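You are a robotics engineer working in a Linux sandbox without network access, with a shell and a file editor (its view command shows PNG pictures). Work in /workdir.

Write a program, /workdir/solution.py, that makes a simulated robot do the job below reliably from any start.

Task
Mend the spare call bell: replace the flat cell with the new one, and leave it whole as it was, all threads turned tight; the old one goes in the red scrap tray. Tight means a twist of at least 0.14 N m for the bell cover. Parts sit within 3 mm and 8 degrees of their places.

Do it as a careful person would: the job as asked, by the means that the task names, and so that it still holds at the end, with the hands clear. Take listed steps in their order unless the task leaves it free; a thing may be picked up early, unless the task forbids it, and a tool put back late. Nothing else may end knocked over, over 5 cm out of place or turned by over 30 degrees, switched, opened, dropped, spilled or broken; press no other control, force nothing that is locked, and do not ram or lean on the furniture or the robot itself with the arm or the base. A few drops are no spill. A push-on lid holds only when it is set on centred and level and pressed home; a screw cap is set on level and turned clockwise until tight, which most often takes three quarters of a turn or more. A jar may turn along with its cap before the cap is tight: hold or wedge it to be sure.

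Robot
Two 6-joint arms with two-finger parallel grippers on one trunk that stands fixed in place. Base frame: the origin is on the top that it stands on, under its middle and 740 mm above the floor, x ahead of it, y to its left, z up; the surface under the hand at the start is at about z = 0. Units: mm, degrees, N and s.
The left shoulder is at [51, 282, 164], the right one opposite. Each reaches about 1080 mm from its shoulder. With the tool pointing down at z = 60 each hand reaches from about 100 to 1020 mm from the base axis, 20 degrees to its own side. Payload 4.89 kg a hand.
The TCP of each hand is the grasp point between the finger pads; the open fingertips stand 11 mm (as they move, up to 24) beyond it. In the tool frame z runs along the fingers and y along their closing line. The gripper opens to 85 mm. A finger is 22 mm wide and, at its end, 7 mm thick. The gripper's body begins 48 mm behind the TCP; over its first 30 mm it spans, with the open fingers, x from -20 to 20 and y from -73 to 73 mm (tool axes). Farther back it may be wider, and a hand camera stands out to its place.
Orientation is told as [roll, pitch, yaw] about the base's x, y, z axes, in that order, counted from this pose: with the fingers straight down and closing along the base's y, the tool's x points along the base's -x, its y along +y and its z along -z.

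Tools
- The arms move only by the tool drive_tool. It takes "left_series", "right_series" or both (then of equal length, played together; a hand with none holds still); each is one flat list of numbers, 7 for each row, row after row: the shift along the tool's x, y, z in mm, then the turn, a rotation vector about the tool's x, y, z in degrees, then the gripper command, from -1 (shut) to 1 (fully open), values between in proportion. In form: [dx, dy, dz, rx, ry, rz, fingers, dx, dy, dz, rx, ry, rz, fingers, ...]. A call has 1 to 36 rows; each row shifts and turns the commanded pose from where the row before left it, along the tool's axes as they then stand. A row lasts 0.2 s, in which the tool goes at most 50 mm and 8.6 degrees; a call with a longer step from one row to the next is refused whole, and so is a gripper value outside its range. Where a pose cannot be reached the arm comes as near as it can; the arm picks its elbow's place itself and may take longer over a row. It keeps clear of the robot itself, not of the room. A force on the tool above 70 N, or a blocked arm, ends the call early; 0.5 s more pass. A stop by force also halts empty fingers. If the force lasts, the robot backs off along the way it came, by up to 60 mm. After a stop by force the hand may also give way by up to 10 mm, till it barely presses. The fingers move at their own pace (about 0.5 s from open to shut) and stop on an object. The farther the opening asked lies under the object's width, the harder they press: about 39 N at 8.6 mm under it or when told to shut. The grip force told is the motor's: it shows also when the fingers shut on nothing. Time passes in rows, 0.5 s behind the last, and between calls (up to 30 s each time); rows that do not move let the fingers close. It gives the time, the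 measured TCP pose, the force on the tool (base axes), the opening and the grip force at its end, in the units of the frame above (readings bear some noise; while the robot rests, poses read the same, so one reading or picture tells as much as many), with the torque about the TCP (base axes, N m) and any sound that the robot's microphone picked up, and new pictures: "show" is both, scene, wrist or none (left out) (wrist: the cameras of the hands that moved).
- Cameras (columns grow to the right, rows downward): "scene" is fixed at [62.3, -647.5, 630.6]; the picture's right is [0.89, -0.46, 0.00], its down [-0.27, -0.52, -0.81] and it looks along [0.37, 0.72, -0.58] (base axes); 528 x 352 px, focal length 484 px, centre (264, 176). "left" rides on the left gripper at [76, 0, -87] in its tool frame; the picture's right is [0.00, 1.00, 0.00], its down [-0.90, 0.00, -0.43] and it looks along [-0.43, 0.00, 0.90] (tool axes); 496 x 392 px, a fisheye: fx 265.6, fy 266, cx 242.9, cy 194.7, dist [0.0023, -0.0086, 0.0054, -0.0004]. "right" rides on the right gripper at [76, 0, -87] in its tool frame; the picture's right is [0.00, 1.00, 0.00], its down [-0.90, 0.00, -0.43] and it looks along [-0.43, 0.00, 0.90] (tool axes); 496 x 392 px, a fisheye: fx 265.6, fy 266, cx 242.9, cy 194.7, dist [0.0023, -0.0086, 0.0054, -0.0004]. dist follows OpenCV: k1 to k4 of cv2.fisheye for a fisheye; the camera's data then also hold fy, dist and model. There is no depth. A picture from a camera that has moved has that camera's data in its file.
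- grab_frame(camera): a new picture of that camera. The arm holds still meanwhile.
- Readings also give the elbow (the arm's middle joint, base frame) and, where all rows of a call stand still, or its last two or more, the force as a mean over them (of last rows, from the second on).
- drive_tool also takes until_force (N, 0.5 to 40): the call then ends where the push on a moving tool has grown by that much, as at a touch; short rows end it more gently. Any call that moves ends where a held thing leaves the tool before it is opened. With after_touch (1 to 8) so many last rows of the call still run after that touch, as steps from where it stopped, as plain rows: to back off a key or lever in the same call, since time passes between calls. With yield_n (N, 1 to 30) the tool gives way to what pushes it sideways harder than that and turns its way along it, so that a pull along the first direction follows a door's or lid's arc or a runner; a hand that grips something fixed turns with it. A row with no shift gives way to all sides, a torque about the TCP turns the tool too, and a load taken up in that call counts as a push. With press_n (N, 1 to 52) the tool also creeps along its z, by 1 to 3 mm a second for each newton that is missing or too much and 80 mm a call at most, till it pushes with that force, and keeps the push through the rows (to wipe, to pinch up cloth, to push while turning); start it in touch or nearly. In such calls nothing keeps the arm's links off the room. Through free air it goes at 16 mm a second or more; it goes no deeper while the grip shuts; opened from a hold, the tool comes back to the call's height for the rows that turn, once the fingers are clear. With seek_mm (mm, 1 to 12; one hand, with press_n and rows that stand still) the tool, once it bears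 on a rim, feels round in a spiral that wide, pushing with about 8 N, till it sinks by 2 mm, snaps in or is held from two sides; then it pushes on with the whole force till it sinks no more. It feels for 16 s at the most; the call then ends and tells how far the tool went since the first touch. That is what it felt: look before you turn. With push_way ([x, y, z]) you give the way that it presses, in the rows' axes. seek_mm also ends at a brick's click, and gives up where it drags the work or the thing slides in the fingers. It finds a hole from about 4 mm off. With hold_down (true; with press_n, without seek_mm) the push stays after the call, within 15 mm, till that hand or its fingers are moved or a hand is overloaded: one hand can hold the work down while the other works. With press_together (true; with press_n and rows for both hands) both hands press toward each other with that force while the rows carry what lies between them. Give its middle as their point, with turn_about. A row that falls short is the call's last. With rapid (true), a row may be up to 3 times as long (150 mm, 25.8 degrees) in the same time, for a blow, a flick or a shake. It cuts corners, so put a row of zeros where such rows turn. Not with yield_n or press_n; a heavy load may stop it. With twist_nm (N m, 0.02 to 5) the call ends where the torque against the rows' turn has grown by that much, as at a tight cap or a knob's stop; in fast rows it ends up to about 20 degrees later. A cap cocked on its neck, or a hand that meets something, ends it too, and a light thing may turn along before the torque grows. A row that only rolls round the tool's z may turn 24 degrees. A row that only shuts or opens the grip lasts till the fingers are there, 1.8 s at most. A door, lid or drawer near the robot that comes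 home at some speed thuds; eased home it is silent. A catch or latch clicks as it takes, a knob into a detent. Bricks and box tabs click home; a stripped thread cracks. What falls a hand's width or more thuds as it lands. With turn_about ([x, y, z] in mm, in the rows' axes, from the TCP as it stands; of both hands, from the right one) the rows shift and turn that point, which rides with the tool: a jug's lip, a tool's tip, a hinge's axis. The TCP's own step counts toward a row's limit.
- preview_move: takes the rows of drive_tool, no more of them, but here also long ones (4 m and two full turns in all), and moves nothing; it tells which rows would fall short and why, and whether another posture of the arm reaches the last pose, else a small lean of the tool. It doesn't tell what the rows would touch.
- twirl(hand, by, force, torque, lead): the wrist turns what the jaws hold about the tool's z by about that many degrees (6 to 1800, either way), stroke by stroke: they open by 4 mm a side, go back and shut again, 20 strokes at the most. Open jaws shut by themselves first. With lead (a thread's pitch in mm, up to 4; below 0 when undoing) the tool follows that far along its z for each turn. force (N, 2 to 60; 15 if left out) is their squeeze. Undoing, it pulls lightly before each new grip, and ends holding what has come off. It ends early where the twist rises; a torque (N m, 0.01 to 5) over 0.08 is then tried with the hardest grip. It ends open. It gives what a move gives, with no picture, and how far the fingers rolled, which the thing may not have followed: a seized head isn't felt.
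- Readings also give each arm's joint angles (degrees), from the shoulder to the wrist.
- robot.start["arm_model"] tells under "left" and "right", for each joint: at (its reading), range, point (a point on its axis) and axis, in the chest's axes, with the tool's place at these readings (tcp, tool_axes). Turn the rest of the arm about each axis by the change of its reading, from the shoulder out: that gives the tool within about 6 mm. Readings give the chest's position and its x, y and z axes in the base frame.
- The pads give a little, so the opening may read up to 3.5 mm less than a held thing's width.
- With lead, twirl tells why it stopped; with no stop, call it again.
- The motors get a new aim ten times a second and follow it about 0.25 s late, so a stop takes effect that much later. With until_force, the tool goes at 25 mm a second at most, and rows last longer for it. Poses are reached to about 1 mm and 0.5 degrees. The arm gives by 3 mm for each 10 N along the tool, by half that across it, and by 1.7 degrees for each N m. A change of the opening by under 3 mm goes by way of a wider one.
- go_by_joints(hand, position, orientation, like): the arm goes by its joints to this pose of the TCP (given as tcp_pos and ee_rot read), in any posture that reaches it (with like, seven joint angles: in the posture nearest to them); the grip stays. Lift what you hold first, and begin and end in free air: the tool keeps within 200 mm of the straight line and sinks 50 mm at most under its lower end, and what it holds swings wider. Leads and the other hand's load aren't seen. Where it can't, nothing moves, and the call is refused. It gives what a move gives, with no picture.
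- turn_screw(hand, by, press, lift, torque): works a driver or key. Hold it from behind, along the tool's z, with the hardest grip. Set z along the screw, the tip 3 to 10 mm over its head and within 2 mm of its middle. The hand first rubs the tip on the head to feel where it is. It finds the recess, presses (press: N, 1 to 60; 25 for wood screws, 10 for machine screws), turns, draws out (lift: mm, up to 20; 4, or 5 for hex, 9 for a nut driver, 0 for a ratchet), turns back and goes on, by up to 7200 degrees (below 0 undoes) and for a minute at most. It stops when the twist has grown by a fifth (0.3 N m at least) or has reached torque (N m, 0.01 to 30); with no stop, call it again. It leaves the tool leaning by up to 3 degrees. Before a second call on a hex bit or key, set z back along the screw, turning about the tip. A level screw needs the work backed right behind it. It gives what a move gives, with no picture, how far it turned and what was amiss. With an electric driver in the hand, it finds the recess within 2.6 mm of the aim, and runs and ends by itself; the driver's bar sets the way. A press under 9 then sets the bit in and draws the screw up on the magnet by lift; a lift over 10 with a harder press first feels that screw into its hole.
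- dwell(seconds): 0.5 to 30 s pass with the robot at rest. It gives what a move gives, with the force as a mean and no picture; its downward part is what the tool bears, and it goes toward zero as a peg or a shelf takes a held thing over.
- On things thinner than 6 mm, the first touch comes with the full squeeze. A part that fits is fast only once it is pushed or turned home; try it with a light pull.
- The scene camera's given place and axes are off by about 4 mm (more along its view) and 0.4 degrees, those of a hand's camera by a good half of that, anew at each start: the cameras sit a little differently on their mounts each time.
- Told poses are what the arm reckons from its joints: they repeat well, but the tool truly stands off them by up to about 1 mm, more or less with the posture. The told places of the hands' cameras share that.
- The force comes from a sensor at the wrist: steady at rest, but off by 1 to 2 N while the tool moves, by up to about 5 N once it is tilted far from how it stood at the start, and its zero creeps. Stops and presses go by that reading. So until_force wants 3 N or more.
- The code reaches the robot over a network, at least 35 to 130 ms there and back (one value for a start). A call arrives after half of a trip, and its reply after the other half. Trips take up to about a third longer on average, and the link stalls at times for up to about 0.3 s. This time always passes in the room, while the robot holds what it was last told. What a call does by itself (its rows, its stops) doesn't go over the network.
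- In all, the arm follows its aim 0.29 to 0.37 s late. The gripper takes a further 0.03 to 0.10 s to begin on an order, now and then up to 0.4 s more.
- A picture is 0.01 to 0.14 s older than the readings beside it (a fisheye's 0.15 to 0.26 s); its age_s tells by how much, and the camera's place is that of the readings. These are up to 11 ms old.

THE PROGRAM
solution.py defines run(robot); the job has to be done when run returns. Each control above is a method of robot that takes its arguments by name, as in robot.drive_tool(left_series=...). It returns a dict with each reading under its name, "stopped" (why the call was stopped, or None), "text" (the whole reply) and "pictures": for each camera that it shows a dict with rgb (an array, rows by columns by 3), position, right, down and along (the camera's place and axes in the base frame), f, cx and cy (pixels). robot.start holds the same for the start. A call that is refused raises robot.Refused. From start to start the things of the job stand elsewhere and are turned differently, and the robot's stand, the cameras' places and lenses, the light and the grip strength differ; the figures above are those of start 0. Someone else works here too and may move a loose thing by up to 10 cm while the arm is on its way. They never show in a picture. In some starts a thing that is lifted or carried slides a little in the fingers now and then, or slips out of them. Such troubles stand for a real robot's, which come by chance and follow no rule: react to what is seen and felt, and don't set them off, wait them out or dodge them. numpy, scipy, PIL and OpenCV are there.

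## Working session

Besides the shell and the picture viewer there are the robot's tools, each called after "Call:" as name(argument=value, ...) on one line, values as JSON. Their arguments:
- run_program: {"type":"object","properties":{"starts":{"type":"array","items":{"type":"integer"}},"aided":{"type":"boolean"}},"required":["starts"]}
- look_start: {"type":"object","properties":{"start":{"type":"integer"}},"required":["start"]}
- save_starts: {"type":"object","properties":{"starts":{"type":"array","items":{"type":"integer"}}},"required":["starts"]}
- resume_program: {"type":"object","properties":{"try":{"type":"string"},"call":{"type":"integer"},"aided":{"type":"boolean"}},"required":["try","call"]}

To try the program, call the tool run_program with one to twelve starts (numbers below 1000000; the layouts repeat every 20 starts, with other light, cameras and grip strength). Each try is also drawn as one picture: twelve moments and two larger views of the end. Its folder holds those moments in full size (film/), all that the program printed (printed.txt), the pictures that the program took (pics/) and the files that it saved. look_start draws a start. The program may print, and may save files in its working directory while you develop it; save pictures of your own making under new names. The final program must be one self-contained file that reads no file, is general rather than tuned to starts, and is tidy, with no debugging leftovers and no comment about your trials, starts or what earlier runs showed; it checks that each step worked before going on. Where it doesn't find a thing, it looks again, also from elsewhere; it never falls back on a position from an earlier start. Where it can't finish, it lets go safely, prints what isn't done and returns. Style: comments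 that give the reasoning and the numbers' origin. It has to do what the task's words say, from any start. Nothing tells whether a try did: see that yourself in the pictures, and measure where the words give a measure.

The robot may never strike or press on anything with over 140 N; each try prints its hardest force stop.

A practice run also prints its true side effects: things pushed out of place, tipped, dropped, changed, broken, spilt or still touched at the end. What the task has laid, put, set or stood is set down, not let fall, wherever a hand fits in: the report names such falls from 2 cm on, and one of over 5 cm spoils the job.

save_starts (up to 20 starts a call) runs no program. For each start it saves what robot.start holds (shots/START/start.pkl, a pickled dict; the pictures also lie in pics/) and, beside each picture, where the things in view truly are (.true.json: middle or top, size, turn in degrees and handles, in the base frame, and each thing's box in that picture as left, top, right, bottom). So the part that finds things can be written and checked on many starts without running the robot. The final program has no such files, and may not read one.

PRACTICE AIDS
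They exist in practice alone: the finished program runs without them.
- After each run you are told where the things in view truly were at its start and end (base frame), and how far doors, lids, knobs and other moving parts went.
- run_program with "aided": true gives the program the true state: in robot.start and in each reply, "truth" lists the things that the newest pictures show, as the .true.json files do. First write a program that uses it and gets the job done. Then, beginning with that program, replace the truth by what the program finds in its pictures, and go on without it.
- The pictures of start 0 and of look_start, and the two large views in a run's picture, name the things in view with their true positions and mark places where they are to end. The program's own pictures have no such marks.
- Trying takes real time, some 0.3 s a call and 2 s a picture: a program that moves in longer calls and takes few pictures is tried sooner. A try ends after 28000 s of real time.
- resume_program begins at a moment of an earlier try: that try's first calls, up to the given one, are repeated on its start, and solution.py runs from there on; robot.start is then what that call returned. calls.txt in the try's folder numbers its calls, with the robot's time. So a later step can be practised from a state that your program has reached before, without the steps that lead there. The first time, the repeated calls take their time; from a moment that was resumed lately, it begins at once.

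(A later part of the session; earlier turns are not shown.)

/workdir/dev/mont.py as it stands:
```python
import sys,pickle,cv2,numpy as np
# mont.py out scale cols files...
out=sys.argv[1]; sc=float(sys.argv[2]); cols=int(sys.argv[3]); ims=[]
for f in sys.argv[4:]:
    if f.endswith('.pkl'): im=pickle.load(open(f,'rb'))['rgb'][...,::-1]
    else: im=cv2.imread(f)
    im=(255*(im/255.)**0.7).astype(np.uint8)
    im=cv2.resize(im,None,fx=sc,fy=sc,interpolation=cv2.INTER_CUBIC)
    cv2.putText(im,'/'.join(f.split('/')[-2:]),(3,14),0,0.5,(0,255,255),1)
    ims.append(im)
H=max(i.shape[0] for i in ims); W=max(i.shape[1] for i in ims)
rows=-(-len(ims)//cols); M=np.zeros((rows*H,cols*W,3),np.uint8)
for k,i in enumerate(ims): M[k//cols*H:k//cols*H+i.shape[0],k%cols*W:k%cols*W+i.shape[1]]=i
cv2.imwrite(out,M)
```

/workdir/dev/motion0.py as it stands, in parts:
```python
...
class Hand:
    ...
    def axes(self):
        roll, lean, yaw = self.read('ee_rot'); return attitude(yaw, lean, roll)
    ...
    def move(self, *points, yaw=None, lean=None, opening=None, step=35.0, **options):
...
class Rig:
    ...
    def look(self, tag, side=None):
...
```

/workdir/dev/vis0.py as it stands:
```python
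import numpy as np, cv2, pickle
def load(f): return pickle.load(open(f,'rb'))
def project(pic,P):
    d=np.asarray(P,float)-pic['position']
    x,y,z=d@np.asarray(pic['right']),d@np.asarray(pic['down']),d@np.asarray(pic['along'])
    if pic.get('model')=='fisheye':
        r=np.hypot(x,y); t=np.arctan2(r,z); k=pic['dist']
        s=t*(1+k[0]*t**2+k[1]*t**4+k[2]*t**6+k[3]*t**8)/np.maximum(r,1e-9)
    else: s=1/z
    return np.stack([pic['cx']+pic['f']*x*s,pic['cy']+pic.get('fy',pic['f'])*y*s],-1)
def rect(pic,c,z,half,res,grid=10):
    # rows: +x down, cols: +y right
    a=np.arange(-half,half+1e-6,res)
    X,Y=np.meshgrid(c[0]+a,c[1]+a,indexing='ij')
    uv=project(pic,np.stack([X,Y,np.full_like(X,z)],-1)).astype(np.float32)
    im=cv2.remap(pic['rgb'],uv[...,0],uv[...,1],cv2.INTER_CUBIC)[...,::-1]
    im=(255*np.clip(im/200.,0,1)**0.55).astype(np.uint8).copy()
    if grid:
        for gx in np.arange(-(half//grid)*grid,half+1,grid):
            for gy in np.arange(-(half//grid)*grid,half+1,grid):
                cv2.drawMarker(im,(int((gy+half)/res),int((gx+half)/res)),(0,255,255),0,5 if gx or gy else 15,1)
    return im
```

View /workdir/m1.png

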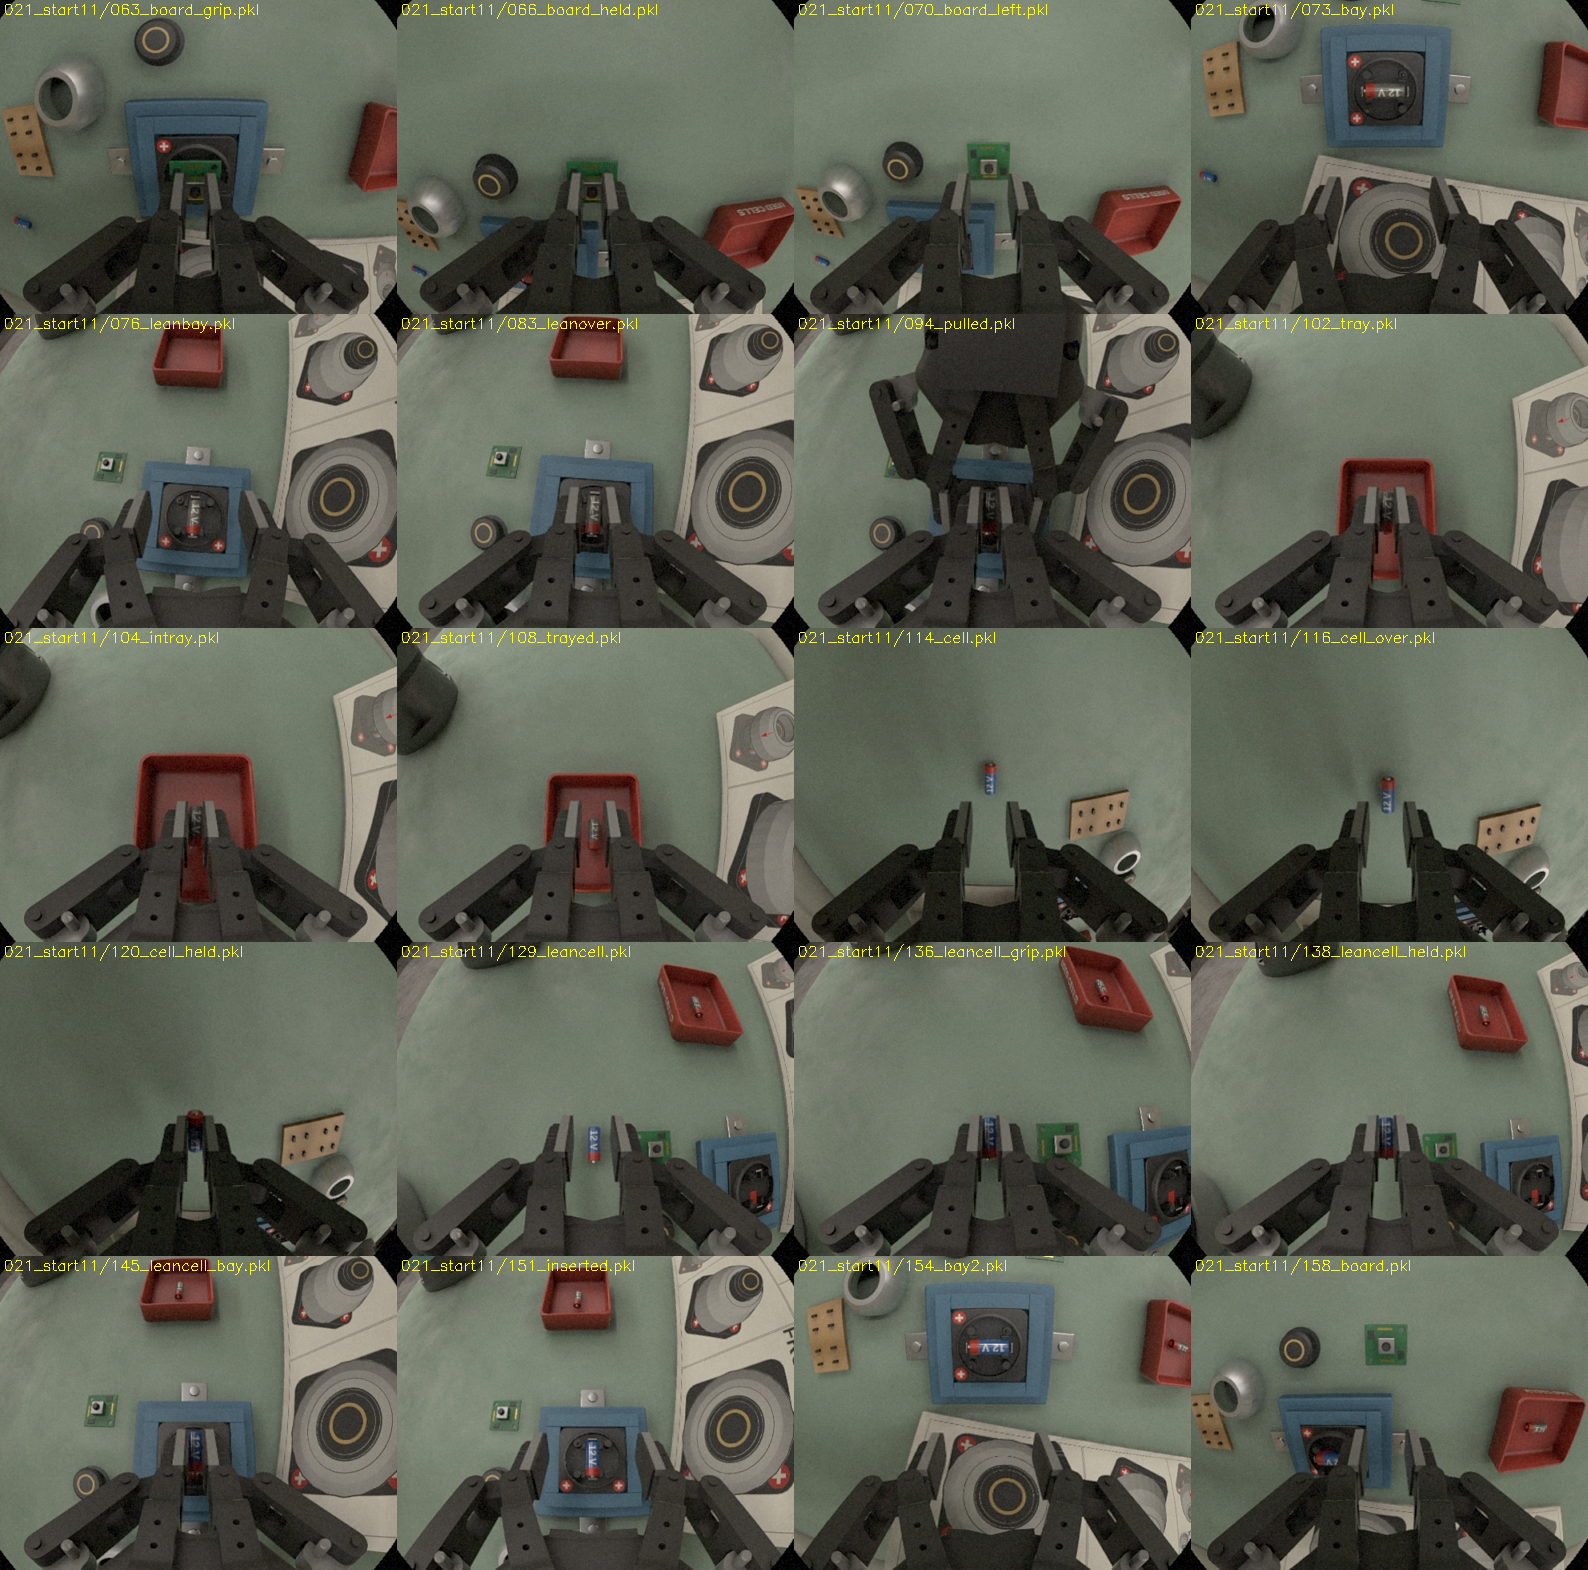

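View /workdir/m2.png

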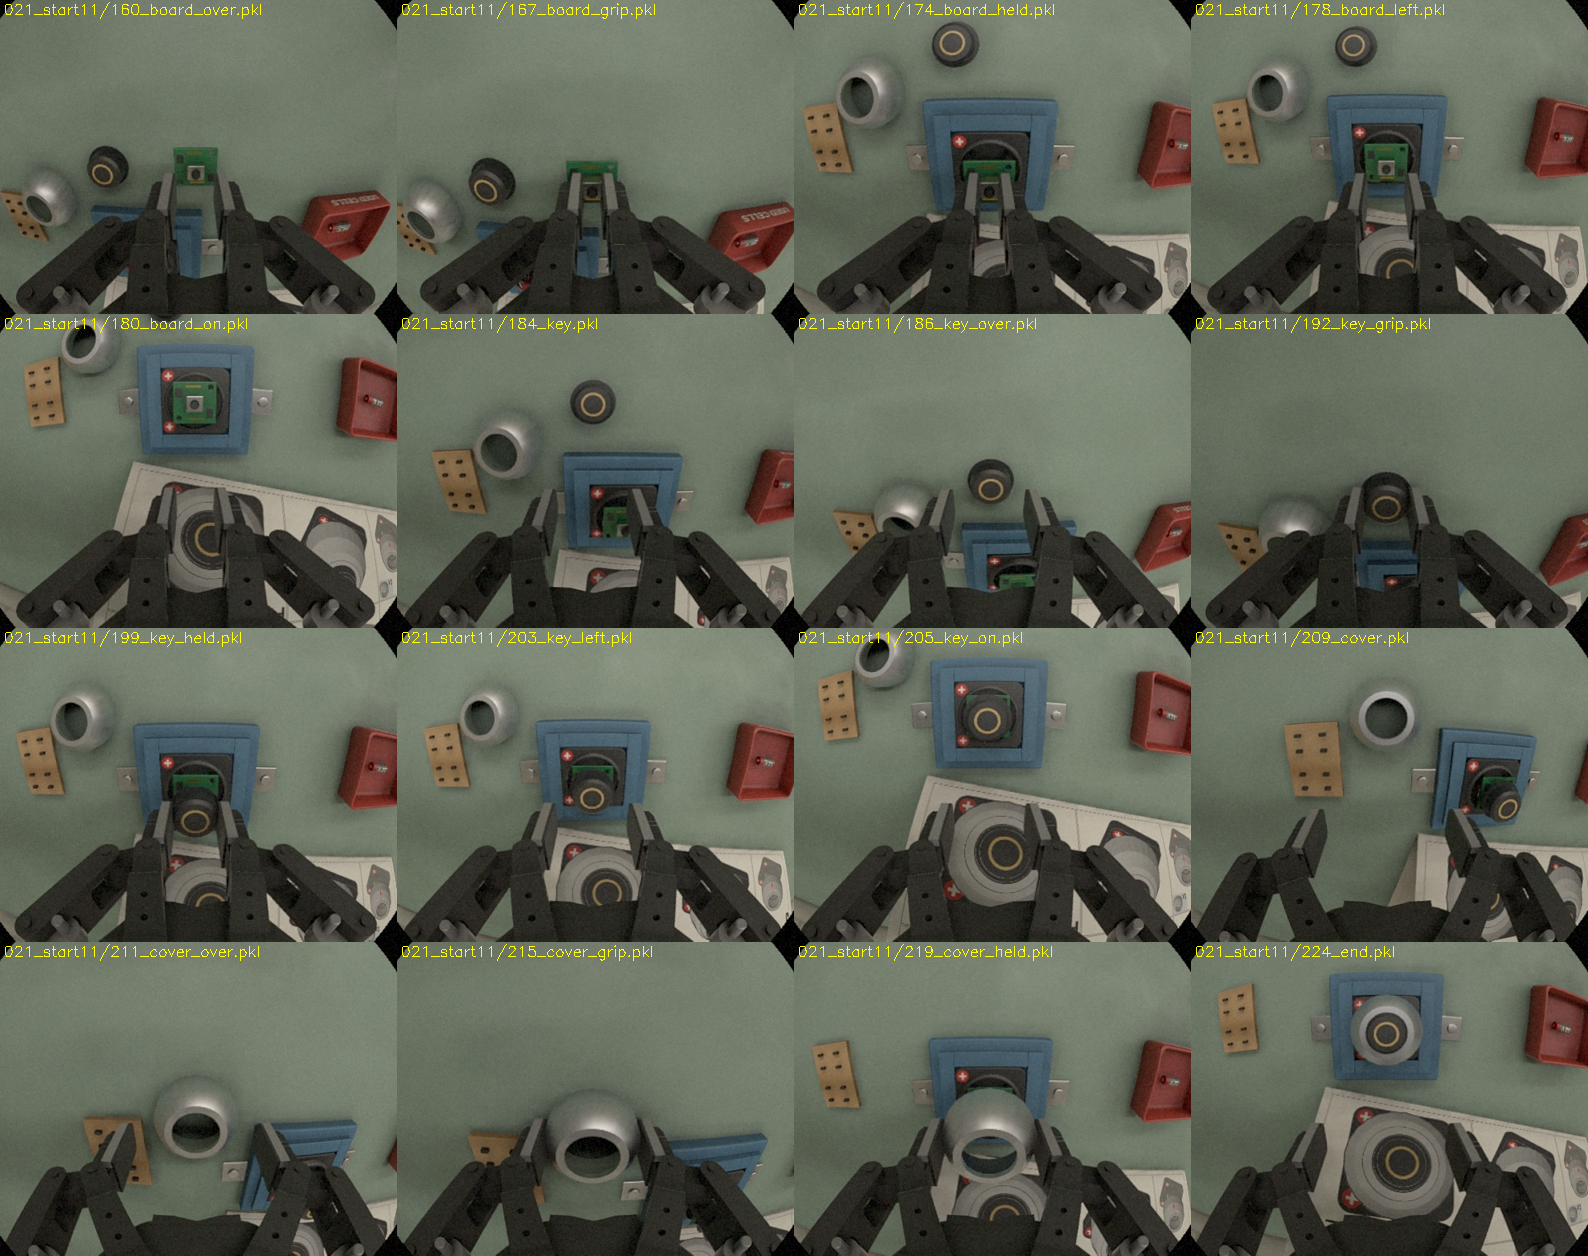

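```bash
cd /workdir && python3 -c "
import cv2,scipy,numpy,sys; print(cv2.__version__,scipy.__version__,numpy.__version__,sys.version)"
cat > dev/c1.py <<'E'
import sys; sys.path.insert(0,'dev')
from vis0 import *
import json,glob
for s in range(20):
    st=load(f'shots/{s}/start.pkl')
    for cam in ('right','left'):
        p=st['pictures'][cam]
        im=p['rgb'].astype(float)
        T=json.load(open(glob.glob(f'shots/{s}/pics/*_scene.true.json')[0]))
        T=T if isinstance(T,list) else T.get('things',T)
        med=np.median(im[20:200,60:440].reshape(-1,3),0)
        print(s,cam,med,np.round(med/med[1],2),'f',p['f'],p['cx'],p['cy'],end=' | ')
    print()
E
python3 dev/c1.py; python3 dev/mont.py m1.png 0.62 5 $(for s in $(seq 0 19); do ls shots/$s/pics/*_right.png; done)
```

```text
4.12.0 1.16.1 2.3.5 3.13.15 (main, Aug  5 2026, 12:25:43) [GCC 15.3.0]
0 right [76. 83. 74.] [0.92 1.   0.89] f 265.6 242.9 194.7 | 0 left [ 94. 114. 105.] [0.82 1.   0.92] f 265.6 242.9 194.7 | 
1 right [80. 87. 71.] [0.92 1.   0.82] f 265.6 242.9 194.7 | 1 left [104. 111.  90.] [0.94 1.   0.81] f 265.6 242.9 194.7 | 
2 right [78. 92. 81.] [0.85 1.   0.88] f 265.6 242.9 194.7 | 2 left [67. 79. 68.] [0.85 1.   0.86] f 265.6 242.9 194.7 | 
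3 right [60. 73. 64.] [0.82 1.   0.88] f 265.6 242.9 194.7 | 3 left [68. 82. 73.] [0.83 1.   0.89] f 265.6 242.9 194.7 | 
4 right [73. 83. 66.] [0.88 1.   0.8 ] f 265.6 242.9 194.7 | 4 left [84. 97. 81.] [0.87 1.   0.84] f 265.6 242.9 194.7 | 
5 right [66. 74. 58.] [0.89 1.   0.78] f 265.6 242.9 194.7 | 5 left [80. 87. 71.] [0.92 1.   0.82] f 265.6 242.9 194.7 | 
6 right [67. 72. 58.] [0.93 1.   0.81] f 265.6 242.9 194.7 | 6 left [76. 83. 65.] [0.92 1.   0.78] f 265.6 242.9 194.7 | 
7 right [70. 80. 66.] [0.88 1.   0.82] f 265.6 242.9 194.7 | 7 left [110. 119.  96.] [0.92 1.   0.81] f 265.6 242.9 194.7 | 
8 right [87. 98. 80.] [0.89 1.   0.82] f 265.6 242.9 194.7 | 8 left [ 96. 106.  86.] [0.91 1.   0.81] f 265.6 242.9 194.7 | 
9 right [57. 68. 57.] [0.84 1.   0.84] f 265.6 242.9 194.7 | 9 left [114. 109.  97.] [1.05 1.   0.89] f 265.6 242.9 194.7 | 
10 right [ 94. 104.  89.] [0.9  1.   0.86] f 265.6 242.9 194.7 | 10 left [104. 112.  89.] [0.93 1.   0.79] f 265.6 242.9 194.7 | 
11 right [71. 78. 63.] [0.91 1.   0.81] f 265.6 242.9 194.7 | 11 left [78. 86. 71.] [0.91 1.   0.83] f 265.6 242.9 194.7 | 
12 right [82. 85. 69.] [0.96 1.   0.81] f 265.6 242.9 194.7 | 12 left [69. 72. 57.] [0.96 1.   0.79] f 265.6 242.9 194.7 | 
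13 right [63. 70. 55.] [0.9  1.   0.79] f 265.6 242.9 194.7 | 13 left [79. 88. 72.] [0.9  1.   0.82] f 265.6 242.9 194.7 | 
14 right [80. 88. 69.] [0.91 1.   0.78] f 265.6 242.9 194.7 | 14 left [ 95. 107.  87.] [0.89 1.   0.81] f 265.6 242.9 194.7 | 
15 right [86. 98. 83.] [0.88 1.   0.85] f 265.6 242.9 194.7 | 15 left [84. 93. 76.] [0.9  1.   0.82] f 265.6 242.9 194.7 | 
16 right [75. 85. 70.] [0.88 1.   0.82] f 265.6 242.9 194.7 | 16 left [78. 85. 71.] [0.92 1.   0.84] f 265.6 242.9 194.7 | 
17 right [52. 59. 51.] [0.88 1.   0.86] f 265.6 242.9 194.7 | 17 left [77. 87. 74.] [0.89 1.   0.85] f 265.6 242.9 194.7 | 
18 right [71. 84. 73.] [0.85 1.   0.87] f 265.6 242.9 194.7 | 18 left [72. 85. 74.] [0.85 1.   0.87] f 265.6 242.9 194.7 | 
19 right [69. 77. 62.] [0.9  1.   0.81] f 265.6 242.9 194.7 | 19 left [74. 84. 70.] [0.88 1.   0.83] f 265.6 242.9 194.7 | 
```

View /workdir/m1.png

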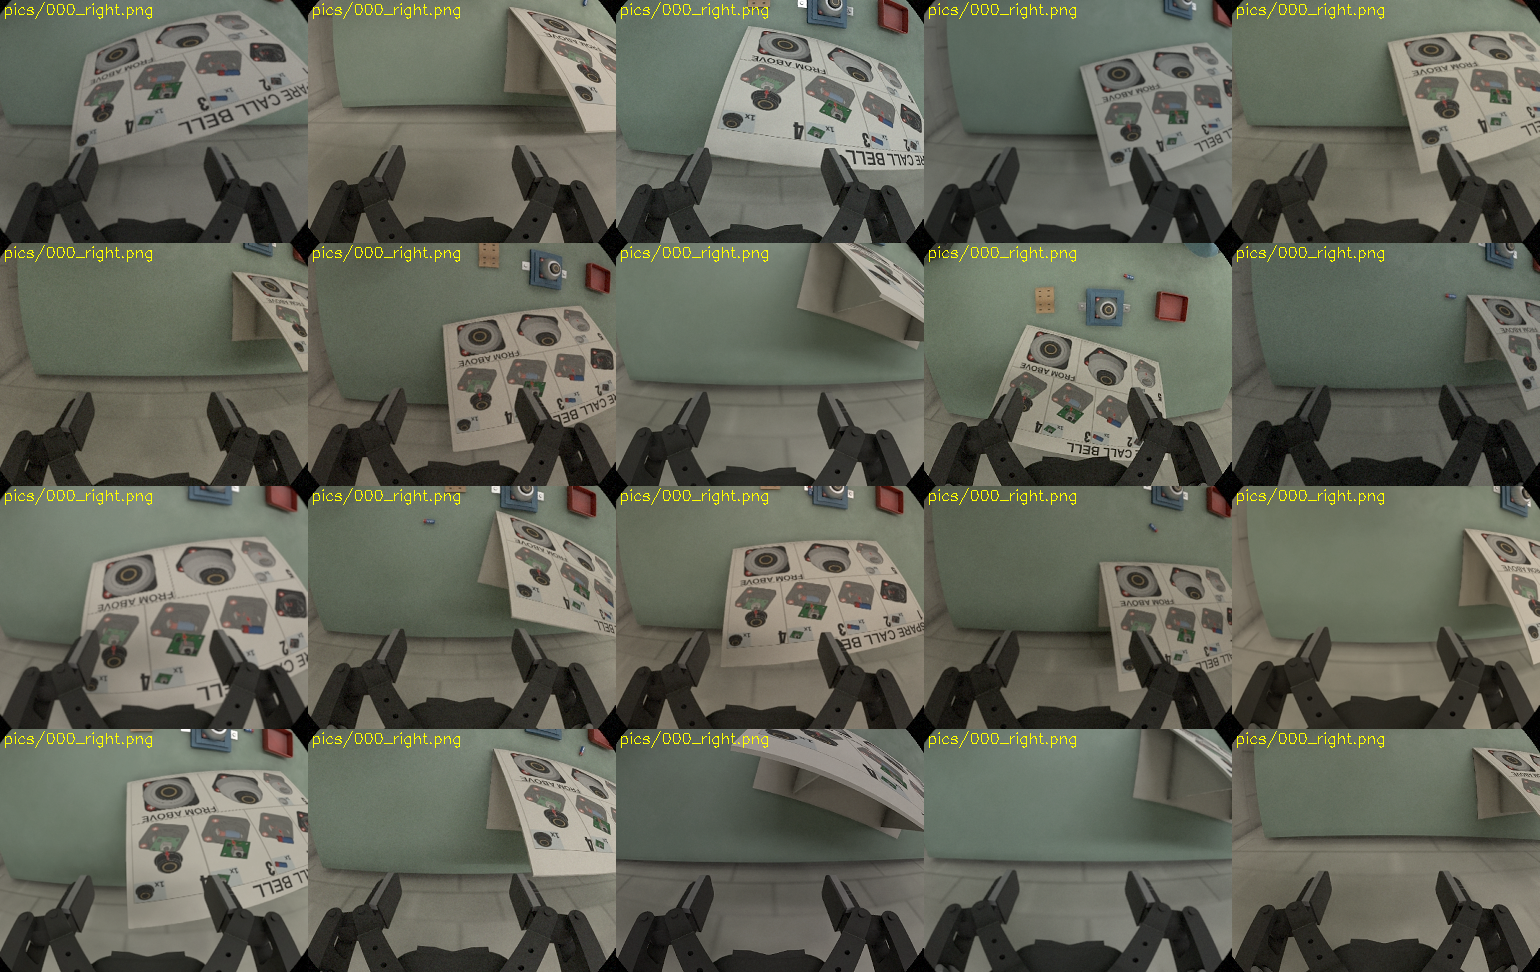

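```bash
cd /workdir && cat > dev/see.py <<'E'
import cv2
import numpy as np
from scipy.optimize import least_squares, minimize
from scipy.spatial.transform import Rotation
UP = np.array([0.0, 0.0, 1.0])
def heading(a): return np.array([np.cos(np.radians(a)), np.sin(np.radians(a)), 0.0])
def wrap(a, mid=0.0, period=360.0): return (a - mid + period / 2) % period - period / 2 + mid
def at(p, z): return np.array([p[0], p[1], z], float)

class View:
    def __init__(self, picture, opening, mount):
        self.picture = picture
        self.place(mount)
        rgb = cv2.GaussianBlur(picture['rgb'].astype(np.float32), (0, 0), 0.6)
        rows, columns = np.indices(rgb.shape[:2])
        gap = np.abs(columns - picture['cx']) < 0.9 * opening - 2
        self.clear = ((rows < 214) | (gap & (rows < 330))) & (np.hypot(columns - picture['cx'], rows - picture['cy']) < 280)
        pixels = cv2.blur(rgb, (5, 5))[self.clear][::5] + 1
        hue, table = np.log(pixels[:, ::2] / pixels[:, 1:2]), np.array([-0.11, -0.19])
        for reach in (0.13, 0.07, 0.05):
            near = np.linalg.norm(hue - table, axis=1) < reach
            near[np.argmin(np.linalg.norm(hue - table, axis=1))] = True
            table = np.median(hue[near], axis=0)
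        level = np.median(pixels[near, 1]) * np.exp([table[0], 0, table[1]])
        self.colour = (rgb / level).astype(np.float32)
    def place(self, mount):
        told = np.array([self.picture[k] for k in ('right', 'down', 'along')], float)
        self.position = np.array(self.picture['position'], float) + mount[:3] @ told
        self.axes = Rotation.from_rotvec(mount[3:], degrees=True).as_matrix() @ told
    def pixel(self, points):
        p = self.picture
        x, y, z = np.moveaxis((points - self.position) @ self.axes.T, -1, 0)
        radius = np.hypot(x, y) + 1e-9
        angle = np.arctan2(radius, z)
        scale = angle * np.polyval([*p['dist'][::-1], 1], angle ** 2) / radius
        return np.stack([p['cx'] + p['f'] * x * scale, p['cy'] + p['fy'] * y * scale], -1)
    def sample(self, points):
        where = self.pixel(points).astype(np.float32)
        return (cv2.remap(self.colour, where, None, cv2.INTER_LINEAR, borderMode=cv2.BORDER_REPLICATE),
                cv2.remap(self.clear.astype(np.uint8), where, None, cv2.INTER_NEAREST) > 0)

def grid(centre, yaw, half, step):
    a = np.arange(-round(half / step), round(half / step) + 1) * step
    return centre + a[:, None, None] * heading(yaw) + a[None, :, None] * heading(yaw + 90)
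E
cat > dev/c2.py <<'E'
import sys; sys.path.insert(0,'dev')
from see import *
import pickle,glob
def V(f):
    d=pickle.load(open(f,'rb')); v=View(d,d['reading'][d['side']+'_gripper_width'],np.zeros(6)); v.T={t['name']:t for t in d['truth']}; v.d=d; return v
def show(v,c,yaw,half,px=380):
    col,ok=v.sample(grid(np.array(c,float),yaw,half,2*half/px))
    im=(np.clip(col/2.2,0,1)**0.7*255).astype(np.uint8)[:px,:px,::-1].copy(); im[~ok[:px,:px]]//=2
    return im
if __name__=='__main__':
    R='runs/021_start11/'
    items=[('008_high','bell foot',20,75),('014_low','bell foot',56,30),('073_bay','bell foot',20,35),('054_board','bell foot',33.6,25),('209_cover','bell cover',28,40),('129_leancell','new cell',5,22),('108_trayed','scrap tray',30,65),('154_bay2','bell foot',25,22),('073_bay','bell foot',25,22),('184_key','bell key',14,25),('158_board','switch board',1.6,25),('004_survey','new cell',5,40)]
    ims=[]
    for f,n,z,h in items:
        v=V(R+f+'.pkl'); c=at(v.T[n]['centre'],z); ims.append(show(v,c,0,h))
        g=v.sample(grid(c,0,h,h/10))[0]
        if f in('008_high','209_cover','129_leancell','108_trayed','073_bay','054_board','014_low'):
            print(f,z,'step',h/10); print(' '.join('%.1f,%.1f,%.1f'%tuple(x) for x in g[10]))
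    cv2.imwrite('m1.png',np.vstack([np.hstack(ims[i:i+4]) for i in (0,4,8)]))
E
python3 dev/c2.py
```

```text
008_high 20 step 7.5
0.8,0.9,0.9 0.9,0.8,0.8 0.8,0.7,0.7 0.6,0.5,0.5 0.4,0.5,0.7 0.4,0.5,0.7 0.4,0.5,0.7 0.8,0.7,0.8 0.8,0.7,0.8 0.3,0.3,0.3 0.5,0.4,0.3 0.4,0.3,0.3 0.7,0.6,0.7 0.9,0.8,1.0 0.6,0.6,0.9 0.5,0.6,0.9 0.4,0.6,0.8 0.8,0.7,0.7 0.9,0.8,0.8 0.9,0.8,0.8 0.9,1.0,0.9
014_low 56 step 3.0
0.4,0.5,0.8 0.5,0.6,0.8 0.4,0.5,0.7 0.7,0.7,0.7 0.8,0.7,0.8 1.0,0.9,1.0 0.4,0.4,0.4 0.4,0.3,0.3 1.4,1.0,0.8 0.4,0.3,0.3 0.4,0.4,0.4 0.4,0.3,0.4 0.4,0.3,0.4 1.5,1.1,0.9 0.4,0.4,0.4 0.5,0.4,0.5 1.2,1.0,1.2 0.8,0.8,0.8 0.8,0.8,0.9 0.5,0.7,0.9 0.5,0.6,0.9
073_bay 20 step 3.5
0.6,0.7,1.1 0.6,0.7,1.1 0.5,0.6,1.0 0.2,0.3,0.3 0.3,0.3,0.3 0.3,0.3,0.3 0.8,0.7,0.8 1.6,0.6,0.6 1.7,0.6,0.7 1.3,1.1,1.3 1.9,1.7,1.9 1.4,1.2,1.4 2.3,1.9,2.2 2.3,1.9,2.2 1.3,1.2,1.3 0.4,0.3,0.4 0.3,0.2,0.3 0.4,0.3,0.3 0.4,0.3,0.4 0.6,0.7,1.0 0.6,0.8,1.1
054_board 33.6 step 2.5
0.4,0.6,0.8 0.3,0.3,0.3 0.3,0.3,0.3 0.2,0.2,0.2 0.3,0.5,0.4 0.3,0.7,0.5 0.3,0.6,0.4 0.3,0.5,0.4 0.7,0.7,0.7 0.6,0.5,0.6 0.5,0.4,0.5 0.4,0.4,0.4 1.0,0.8,1.0 0.4,0.6,0.5 0.3,0.6,0.4 0.4,0.7,0.5 0.4,0.7,0.5 0.3,0.4,0.4 0.3,0.3,0.3 0.4,0.4,0.4 0.4,0.4,0.4
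209_cover 28 step 4.0
0.8,0.7,0.6 0.7,0.6,0.6 0.7,0.7,0.6 0.7,0.7,0.7 0.7,0.7,0.7 0.8,0.7,0.7 1.2,1.1,1.3 0.3,0.3,0.3 0.3,0.4,0.3 0.4,0.4,0.4 0.4,0.4,0.4 0.3,0.3,0.3 0.3,0.3,0.2 0.2,0.2,0.1 1.1,1.0,1.1 1.3,1.2,1.4 0.8,0.8,0.8 0.8,0.8,0.8 0.9,0.9,0.9 0.9,0.9,0.9 0.8,0.8,0.8
129_leancell 5 step 2.2
0.8,0.8,0.8 0.8,0.8,0.8 0.8,0.8,0.8 0.7,0.7,0.7 0.7,0.7,0.6 0.6,0.6,0.6 1.1,0.8,0.8 1.3,0.4,0.4 1.3,0.4,0.4 1.1,0.5,0.7 0.5,0.6,1.1 1.1,1.1,1.5 1.4,1.3,1.7 0.5,0.6,1.1 1.3,1.3,1.7 0.8,0.8,1.3 1.0,1.0,1.4 0.8,0.8,1.3 0.5,0.6,1.1 0.8,0.8,1.0 0.9,0.9,0.9
108_trayed 30 step 6.5
0.4,0.4,0.4 0.4,0.3,0.3 0.5,0.6,0.5 0.6,0.4,0.3 0.7,0.2,0.1 0.9,0.3,0.3 0.9,0.3,0.3 0.8,0.3,0.3 0.6,0.2,0.2 0.9,0.2,0.3 1.1,1.0,1.1 1.2,1.0,1.1 0.7,0.6,0.6 0.9,0.4,0.4 0.9,0.4,0.4 0.8,0.4,0.4 0.7,0.2,0.2 0.5,0.1,0.0 1.1,0.4,0.4 0.8,0.8,0.8 0.9,0.9,0.9
073_bay 25 step 2.2
0.3,0.3,0.3 0.3,0.3,0.3 0.3,0.2,0.3 0.3,0.3,0.3 0.8,0.7,0.8 1.5,0.7,0.7 1.6,0.6,0.6 1.6,0.6,0.6 1.4,1.0,1.2 1.4,1.2,1.4 2.1,1.8,2.0 1.4,1.2,1.3 1.5,1.3,1.4 2.1,1.8,2.0 1.7,1.4,1.6 2.2,1.9,2.1 1.4,1.2,1.3 0.7,0.6,0.7 0.7,0.6,0.7 0.3,0.2,0.3 0.3,0.2,0.3
```

View /workdir/m1.png

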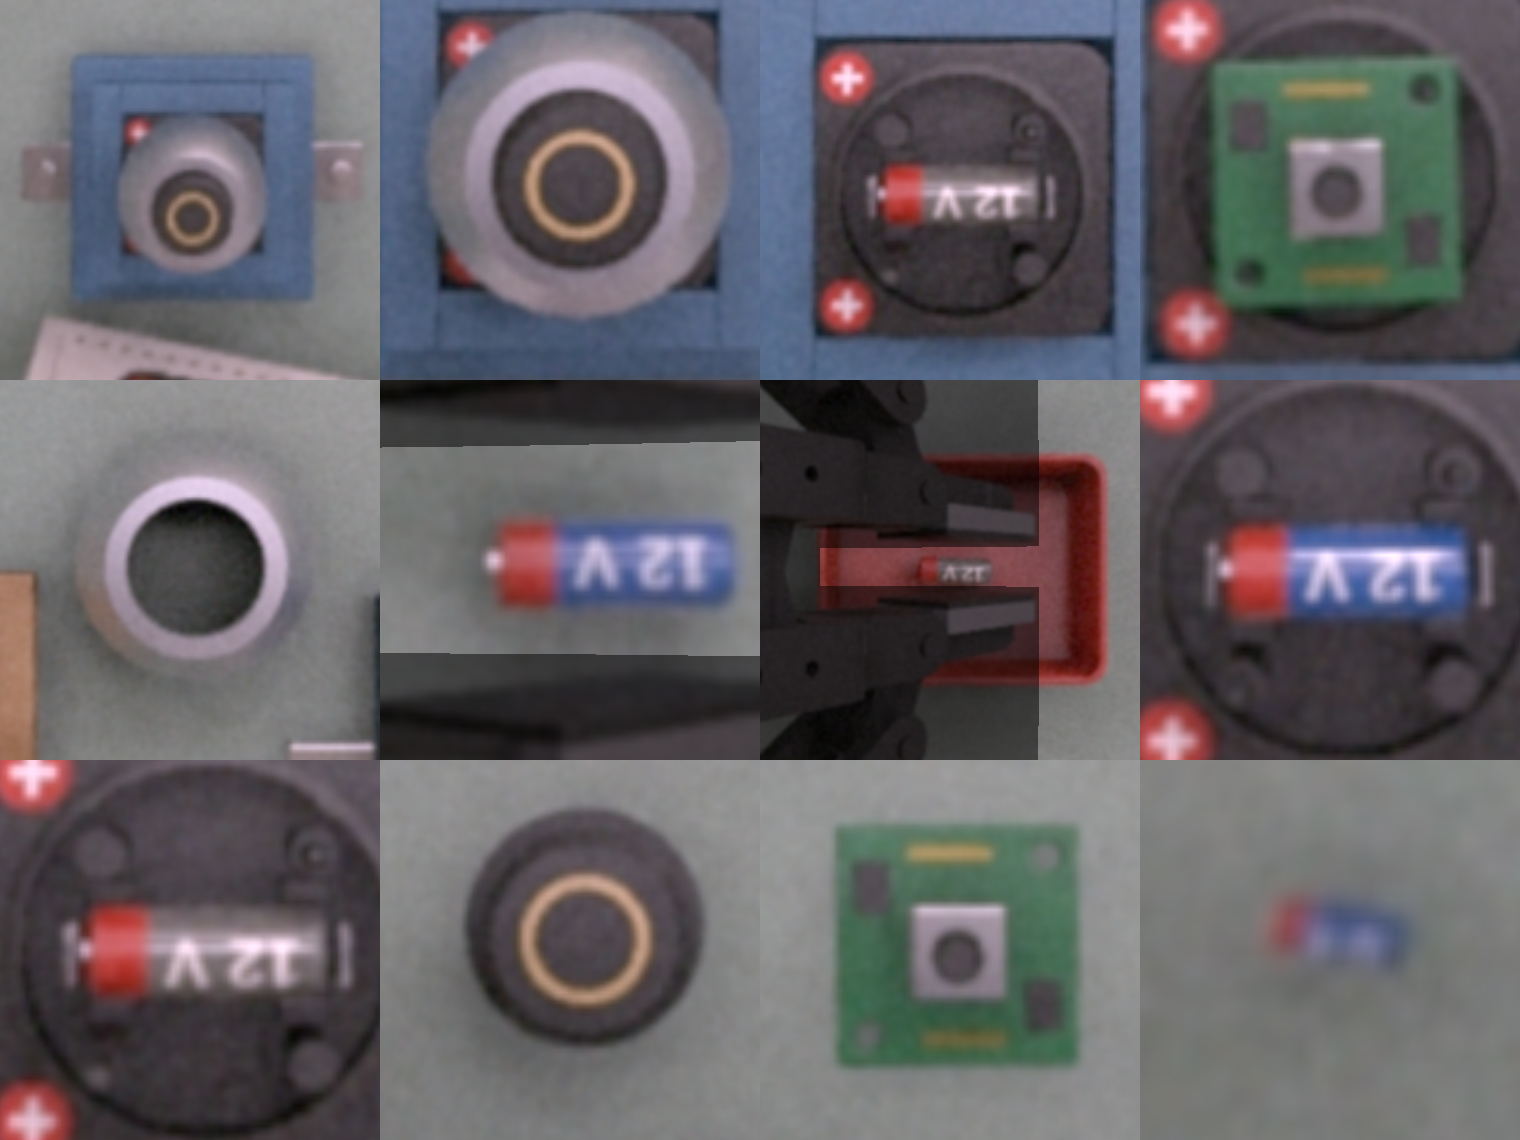

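```bash
cd /workdir && cat > dev/job_data.py <<'E'
def run(robot):
    g = Rig(robot)
    def park(h): h.move(at(h.aim, 380), lean=0); h.move([380, -450 * h.sign, 380], yaw=0)
    def survey(h):
        g.W = h
        h.move(at(h.aim, 380), [300, -20 * h.sign, 380]); h.move(); g.look('survey')
        h.move([250, -60 * h.sign, 380], lean=28); h.move(); g.look('back'); h.move([300, -20 * h.sign, 380], lean=0)
    park(g.left); survey(g.right)
    B = at(g.T['bell key']['centre'], 0)
    R = g.right if B[1] > -10 else g.left
    if R is g.left: park(g.right); survey(R)
    for yaw in (-90, 0, 90):
        R.move(B + [-20, 0, 260], yaw=yaw); R.move(); g.look('high')
    for yaw in (90, 0, -90):
        R.move(at(B, 115) + 50 * heading(yaw), yaw=yaw); R.move(); g.look('low')
    for yaw in (-90, 0, 90):
        R.move(at(B, 85), yaw=yaw); R.move(); g.look('over')
    R.move(at(B, 200))
E
cat dev/motion0.py dev/job_data.py > solution.py
```

```text
(no output)
```

Call:
run_program(starts=[21,23,25,29,30,33,34,36,37,38], aided=true)

```text
start 21: the program ran to its end; ended at 65 s after 46 calls; force stops 0; side effects: none; picture: runs/022_start21/film.png
truly, at the start (base frame, mm): bell key middle [255.0, -100.0, 49.0], turned -90.0 degrees; new cell middle [389.0, -158.0, 5.0], turned 157.0 degrees; bell cover middle [255.0, -100.0, 34.0], turned -90.0 degrees; red scrap tray top [235.0, 100.0, 4.0], turned -90.0 degrees; bell leaflet middle [556.0, -164.0, 133.0], turned -91.0 degrees; scrap tray middle [235.0, 100.0, 15.0], turned -90.0 degrees; bell foot middle [255.0, -100.0, 24.0], turned -90.0 degrees
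truly, at the end (base frame, mm): bell key middle [255.0, -100.0, 49.0], turned -90.0 degrees; new cell middle [389.0, -158.0, 5.0], turned 157.0 degrees; bell cover middle [255.0, -100.0, 34.0], turned -90.0 degrees; red scrap tray top [235.0, 100.0, 4.0], turned -90.0 degrees; bell foot middle [255.0, -100.0, 24.0], turned -90.0 degrees; cell rest middle [235.0, -260.0, 5.0], turned -90.0 degrees; scrap tray middle [235.0, 100.0, 15.0], turned -90.0 degrees; bell leaflet middle [556.0, -164.0, 133.0], turned -91.0 degrees

start 23: the program ran to its end; ended at 62 s after 46 calls; force stops 0; side effects: none; picture: runs/022_start23/film.png
truly, at the start (base frame, mm): bell key middle [355.0, -100.0, 49.0], turned -90.0 degrees; new cell middle [272.0, -27.0, 5.0], turned 52.0 degrees; bell cover middle [355.0, -100.0, 34.0], turned -90.0 degrees; red scrap tray top [335.0, 100.0, 4.0], turned -90.0 degrees; bell leaflet middle [613.0, -153.0, 133.0], turned -74.0 degrees; scrap tray middle [335.0, 100.0, 15.0], turned -90.0 degrees; cell rest middle [335.0, -260.0, 5.0], turned -90.0 degrees; bell foot middle [355.0, -100.0, 24.0], turned -90.0 degrees
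truly, at the end (base frame, mm): bell key middle [355.0, -100.0, 49.0], turned -90.0 degrees; new cell middle [272.0, -27.0, 5.0], turned 52.0 degrees; bell cover middle [355.0, -100.0, 34.0], turned -90.0 degrees; red scrap tray top [335.0, 100.0, 4.0], turned -90.0 degrees; bell foot middle [355.0, -100.0, 24.0], turned -90.0 degrees; cell rest middle [335.0, -260.0, 5.0], turned -90.0 degrees; scrap tray middle [335.0, 100.0, 15.0], turned -90.0 degrees; bell leaflet middle [613.0, -153.0, 133.0], turned -74.0 degrees

start 25: the program ran to its end; ended at 58 s after 46 calls; force stops 0; side effects: none; picture: runs/022_start25/film.png
truly, at the start (base frame, mm): bell key middle [255.0, -50.0, 49.0], turned -90.0 degrees; new cell middle [103.0, -99.0, 5.0], turned 143.0 degrees; bell cover middle [255.0, -50.0, 34.0], turned -90.0 degrees; red scrap tray top [235.0, 150.0, 4.0], turned -90.0 degrees; bell leaflet middle [454.0, 84.0, 133.0], turned -84.0 degrees; cell rest middle [235.0, -210.0, 5.0], turned -90.0 degrees; bell foot middle [255.0, -50.0, 24.0], turned -90.0 degrees; scrap tray middle [235.0, 150.0, 15.0], turned -90.0 degrees
truly, at the end (base frame, mm): bell key middle [255.0, -50.0, 49.0], turned -90.0 degrees; new cell middle [103.0, -99.0, 5.0], turned 143.0 degrees; bell cover middle [255.0, -50.0, 34.0], turned -90.0 degrees; red scrap tray top [235.0, 150.0, 4.0], turned -90.0 degrees; bell foot middle [255.0, -50.0, 24.0], turned -90.0 degrees; cell rest middle [235.0, -210.0, 5.0], turned -90.0 degrees; bell leaflet middle [454.0, 84.0, 133.0], turned -84.0 degrees; scrap tray middle [235.0, 150.0, 15.0], turned -90.0 degrees

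start 29: the program ran to its end; ended at 64 s after 46 calls; force stops 0; side effects: none; picture: runs/022_start29/film.png
truly, at the start (base frame, mm): bell key middle [255.0, -50.0, 49.0], turned -90.0 degrees; new cell middle [418.0, -202.0, 5.0], turned -92.0 degrees; bell cover middle [255.0, -50.0, 34.0], turned -90.0 degrees; red scrap tray top [235.0, 150.0, 4.0], turned -90.0 degrees; bell leaflet middle [481.0, 65.0, 133.0], turned -83.0 degrees
truly, at the end (base frame, mm): bell key middle [255.0, -50.0, 49.0], turned -90.0 degrees; new cell middle [418.0, -202.0, 5.0], turned -92.0 degrees; bell cover middle [255.0, -50.0, 34.0], turned -90.0 degrees; red scrap tray top [235.0, 150.0, 4.0], turned -90.0 degrees; bell foot middle [255.0, -50.0, 24.0], turned -90.0 degrees; cell rest middle [235.0, -210.0, 5.0], turned -90.0 degrees; bell leaflet middle [481.0, 65.0, 133.0], turned -83.0 degrees; scrap tray middle [235.0, 150.0, 15.0], turned -90.0 degrees

start 30: the program ran to its end; ended at 44 s after 37 calls; force stops 0; side effects: none; picture: runs/022_start30/film.png
truly, at the start (base frame, mm): bell key middle [355.0, 50.0, 49.0], turned -90.0 degrees; new cell middle [210.0, 45.0, 5.0], turned -108.0 degrees; bell cover middle [355.0, 50.0, 34.0], turned -90.0 degrees; red scrap tray top [335.0, 250.0, 4.0], turned -90.0 degrees; bell leaflet middle [599.0, 15.0, 133.0], turned -79.0 degrees; scrap tray middle [335.0, 250.0, 15.0], turned -90.0 degrees; bell foot middle [355.0, 50.0, 24.0], turned -90.0 degrees; cell rest middle [335.0, -110.0, 5.0], turned -90.0 degrees
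truly, at the end (base frame, mm): bell key middle [355.0, 50.0, 49.0], turned -90.0 degrees; new cell middle [210.0, 45.0, 5.0], turned -108.0 degrees; bell cover middle [355.0, 50.0, 34.0], turned -90.0 degrees; red scrap tray top [335.0, 250.0, 4.0], turned -90.0 degrees; bell foot middle [355.0, 50.0, 24.0], turned -90.0 degrees; cell rest middle [335.0, -110.0, 5.0], turned -90.0 degrees; bell leaflet middle [599.0, 15.0, 133.0], turned -79.0 degrees; scrap tray middle [335.0, 250.0, 15.0], turned -90.0 degrees

start 33: the program ran to its end; ended at 58 s after 46 calls; force stops 0; side effects: none; picture: runs/022_start33/film.png
truly, at the start (base frame, mm): bell key middle [355.0, -50.0, 49.0], turned -90.0 degrees; new cell middle [471.0, -92.0, 5.0], turned 54.0 degrees; bell cover middle [355.0, -50.0, 34.0], turned -90.0 degrees; red scrap tray top [335.0, 150.0, 4.0], turned -90.0 degrees; bell leaflet middle [660.0, -19.0, 133.0], turned -87.0 degrees; scrap tray middle [335.0, 150.0, 15.0], turned -90.0 degrees; cell rest middle [335.0, -210.0, 5.0], turned -90.0 degrees; bell foot middle [355.0, -50.0, 24.0], turned -90.0 degrees
truly, at the end (base frame, mm): bell key middle [355.0, -50.0, 49.0], turned -90.0 degrees; new cell middle [471.0, -92.0, 5.0], turned 54.0 degrees; bell cover middle [355.0, -50.0, 34.0], turned -90.0 degrees; red scrap tray top [335.0, 150.0, 4.0], turned -90.0 degrees; bell foot middle [355.0, -50.0, 24.0], turned -90.0 degrees; cell rest middle [335.0, -210.0, 5.0], turned -90.0 degrees; scrap tray middle [335.0, 150.0, 15.0], turned -90.0 degrees; bell leaflet middle [660.0, -19.0, 133.0], turned -87.0 degrees

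start 34: the program ran to its end; ended at 62 s after 46 calls; force stops 0; side effects: none; picture: runs/022_start34/film.png
truly, at the start (base frame, mm): bell key middle [255.0, -100.0, 49.0], turned -90.0 degrees; new cell middle [113.0, -248.0, 5.0], turned -121.0 degrees; bell cover middle [255.0, -100.0, 34.0], turned -90.0 degrees; red scrap tray top [235.0, 100.0, 4.0], turned -90.0 degrees; bell leaflet middle [460.0, -40.0, 133.0], turned -86.0 degrees; bell foot middle [255.0, -100.0, 24.0], turned -90.0 degrees; scrap tray middle [235.0, 100.0, 15.0], turned -90.0 degrees
truly, at the end (base frame, mm): bell key middle [255.0, -100.0, 49.0], turned -90.0 degrees; new cell middle [113.0, -248.0, 5.0], turned -121.0 degrees; bell cover middle [255.0, -100.0, 34.0], turned -90.0 degrees; red scrap tray top [235.0, 100.0, 4.0], turned -90.0 degrees; bell foot middle [255.0, -100.0, 24.0], turned -90.0 degrees; bell leaflet middle [460.0, -40.0, 133.0], turned -86.0 degrees; cell rest middle [235.0, -260.0, 5.0], turned -90.0 degrees; scrap tray middle [235.0, 100.0, 15.0], turned -90.0 degrees

start 36: the program ran to its end; ended at 56 s after 46 calls; force stops 0; side effects: none; picture: runs/022_start36/film.png
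truly, at the start (base frame, mm): bell key middle [255.0, -50.0, 49.0], turned -90.0 degrees; new cell middle [315.0, 74.0, 5.0], turned -20.0 degrees; bell cover middle [255.0, -50.0, 34.0], turned -90.0 degrees; red scrap tray top [235.0, 150.0, 4.0], turned -90.0 degrees; bell leaflet middle [462.0, 30.0, 133.0], turned -92.0 degrees; scrap tray middle [235.0, 150.0, 15.0], turned -90.0 degrees; cell rest middle [235.0, -210.0, 5.0], turned -90.0 degrees; bell foot middle [255.0, -50.0, 24.0], turned -90.0 degrees
truly, at the end (base frame, mm): bell key middle [255.0, -50.0, 49.0], turned -90.0 degrees; new cell middle [315.0, 74.0, 5.0], turned -20.0 degrees; bell cover middle [255.0, -50.0, 34.0], turned -90.0 degrees; red scrap tray top [235.0, 150.0, 4.0], turned -90.0 degrees; bell foot middle [255.0, -50.0, 24.0], turned -90.0 degrees; bell leaflet middle [462.0, 30.0, 133.0], turned -92.0 degrees; cell rest middle [235.0, -210.0, 5.0], turned -90.0 degrees; scrap tray middle [235.0, 150.0, 15.0], turned -90.0 degrees

start 37: the program ran to its end; ended at 45 s after 37 calls; force stops 0; side effects: none; picture: runs/022_start37/film.png
truly, at the start (base frame, mm): bell key middle [255.0, 50.0, 49.0], turned -90.0 degrees; new cell middle [110.0, -118.0, 8.0], turned 108.0 degrees; bell cover middle [255.0, 50.0, 34.0], turned -90.0 degrees; red scrap tray top [235.0, 250.0, 4.0], turned -90.0 degrees; bell leaflet middle [467.0, 131.0, 133.0], turned -105.0 degrees; bell foot middle [255.0, 50.0, 24.0], turned -90.0 degrees; scrap tray middle [235.0, 250.0, 15.0], turned -90.0 degrees
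truly, at the end (base frame, mm): bell key middle [255.0, 50.0, 49.0], turned -90.0 degrees; new cell middle [110.0, -118.0, 8.0], turned 108.0 degrees; bell cover middle [255.0, 50.0, 34.0], turned -90.0 degrees; red scrap tray top [235.0, 250.0, 4.0], turned -90.0 degrees; bell foot middle [255.0, 50.0, 24.0], turned -90.0 degrees; bell leaflet middle [467.0, 131.0, 133.0], turned -105.0 degrees; cell rest middle [131.0, -79.0, 5.0], turned -83.0 degrees; scrap tray middle [235.0, 250.0, 15.0], turned -90.0 degrees

start 38: the program ran to its end; ended at 47 s after 37 calls; force stops 0; side effects: none; picture: runs/022_start38/film.png
truly, at the start (base frame, mm): bell key middle [205.0, 0.0, 49.0], turned -90.0 degrees; new cell middle [49.0, -142.0, 5.0], turned -138.0 degrees; bell cover middle [205.0, 0.0, 34.0], turned -90.0 degrees; red scrap tray top [185.0, 200.0, 4.0], turned -90.0 degrees; bell leaflet middle [403.0, 120.0, 133.0], turned -95.0 degrees; scrap tray middle [185.0, 200.0, 15.0], turned -90.0 degrees
truly, at the end (base frame, mm): bell key middle [205.0, 0.0, 49.0], turned -90.0 degrees; new cell middle [49.0, -142.0, 5.0], turned -138.0 degrees; bell cover middle [205.0, 0.0, 34.0], turned -90.0 degrees; red scrap tray top [185.0, 200.0, 4.0], turned -90.0 degrees; bell foot middle [205.0, 0.0, 24.0], turned -90.0 degrees; bell leaflet middle [403.0, 120.0, 133.0], turned -95.0 degrees; cell rest middle [185.0, -160.0, 5.0], turned -90.0 degrees; scrap tray middle [185.0, 200.0, 15.0], turned -90.0 degrees
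```

```bash
cd /workdir && cat > dev/c3.py <<'E'
import sys; sys.path.insert(0,'dev')
from c2 import *
ims=[]
for f in sorted(glob.glob('runs/022_start37/*.pkl'))[:8]:
    v=V(f); ims.append(show(v,[115,-110,5],0,50))
cv2.imwrite('m1.png',np.vstack([np.hstack(ims[i:i+4]) for i in (0,4)]))
E
python3 dev/c3.py; python3 dev/mont.py m2.png 0.8 4 $(ls runs/022_start37/*.pkl) runs/022_start34/*back.pkl
```

```text
(no output)
```

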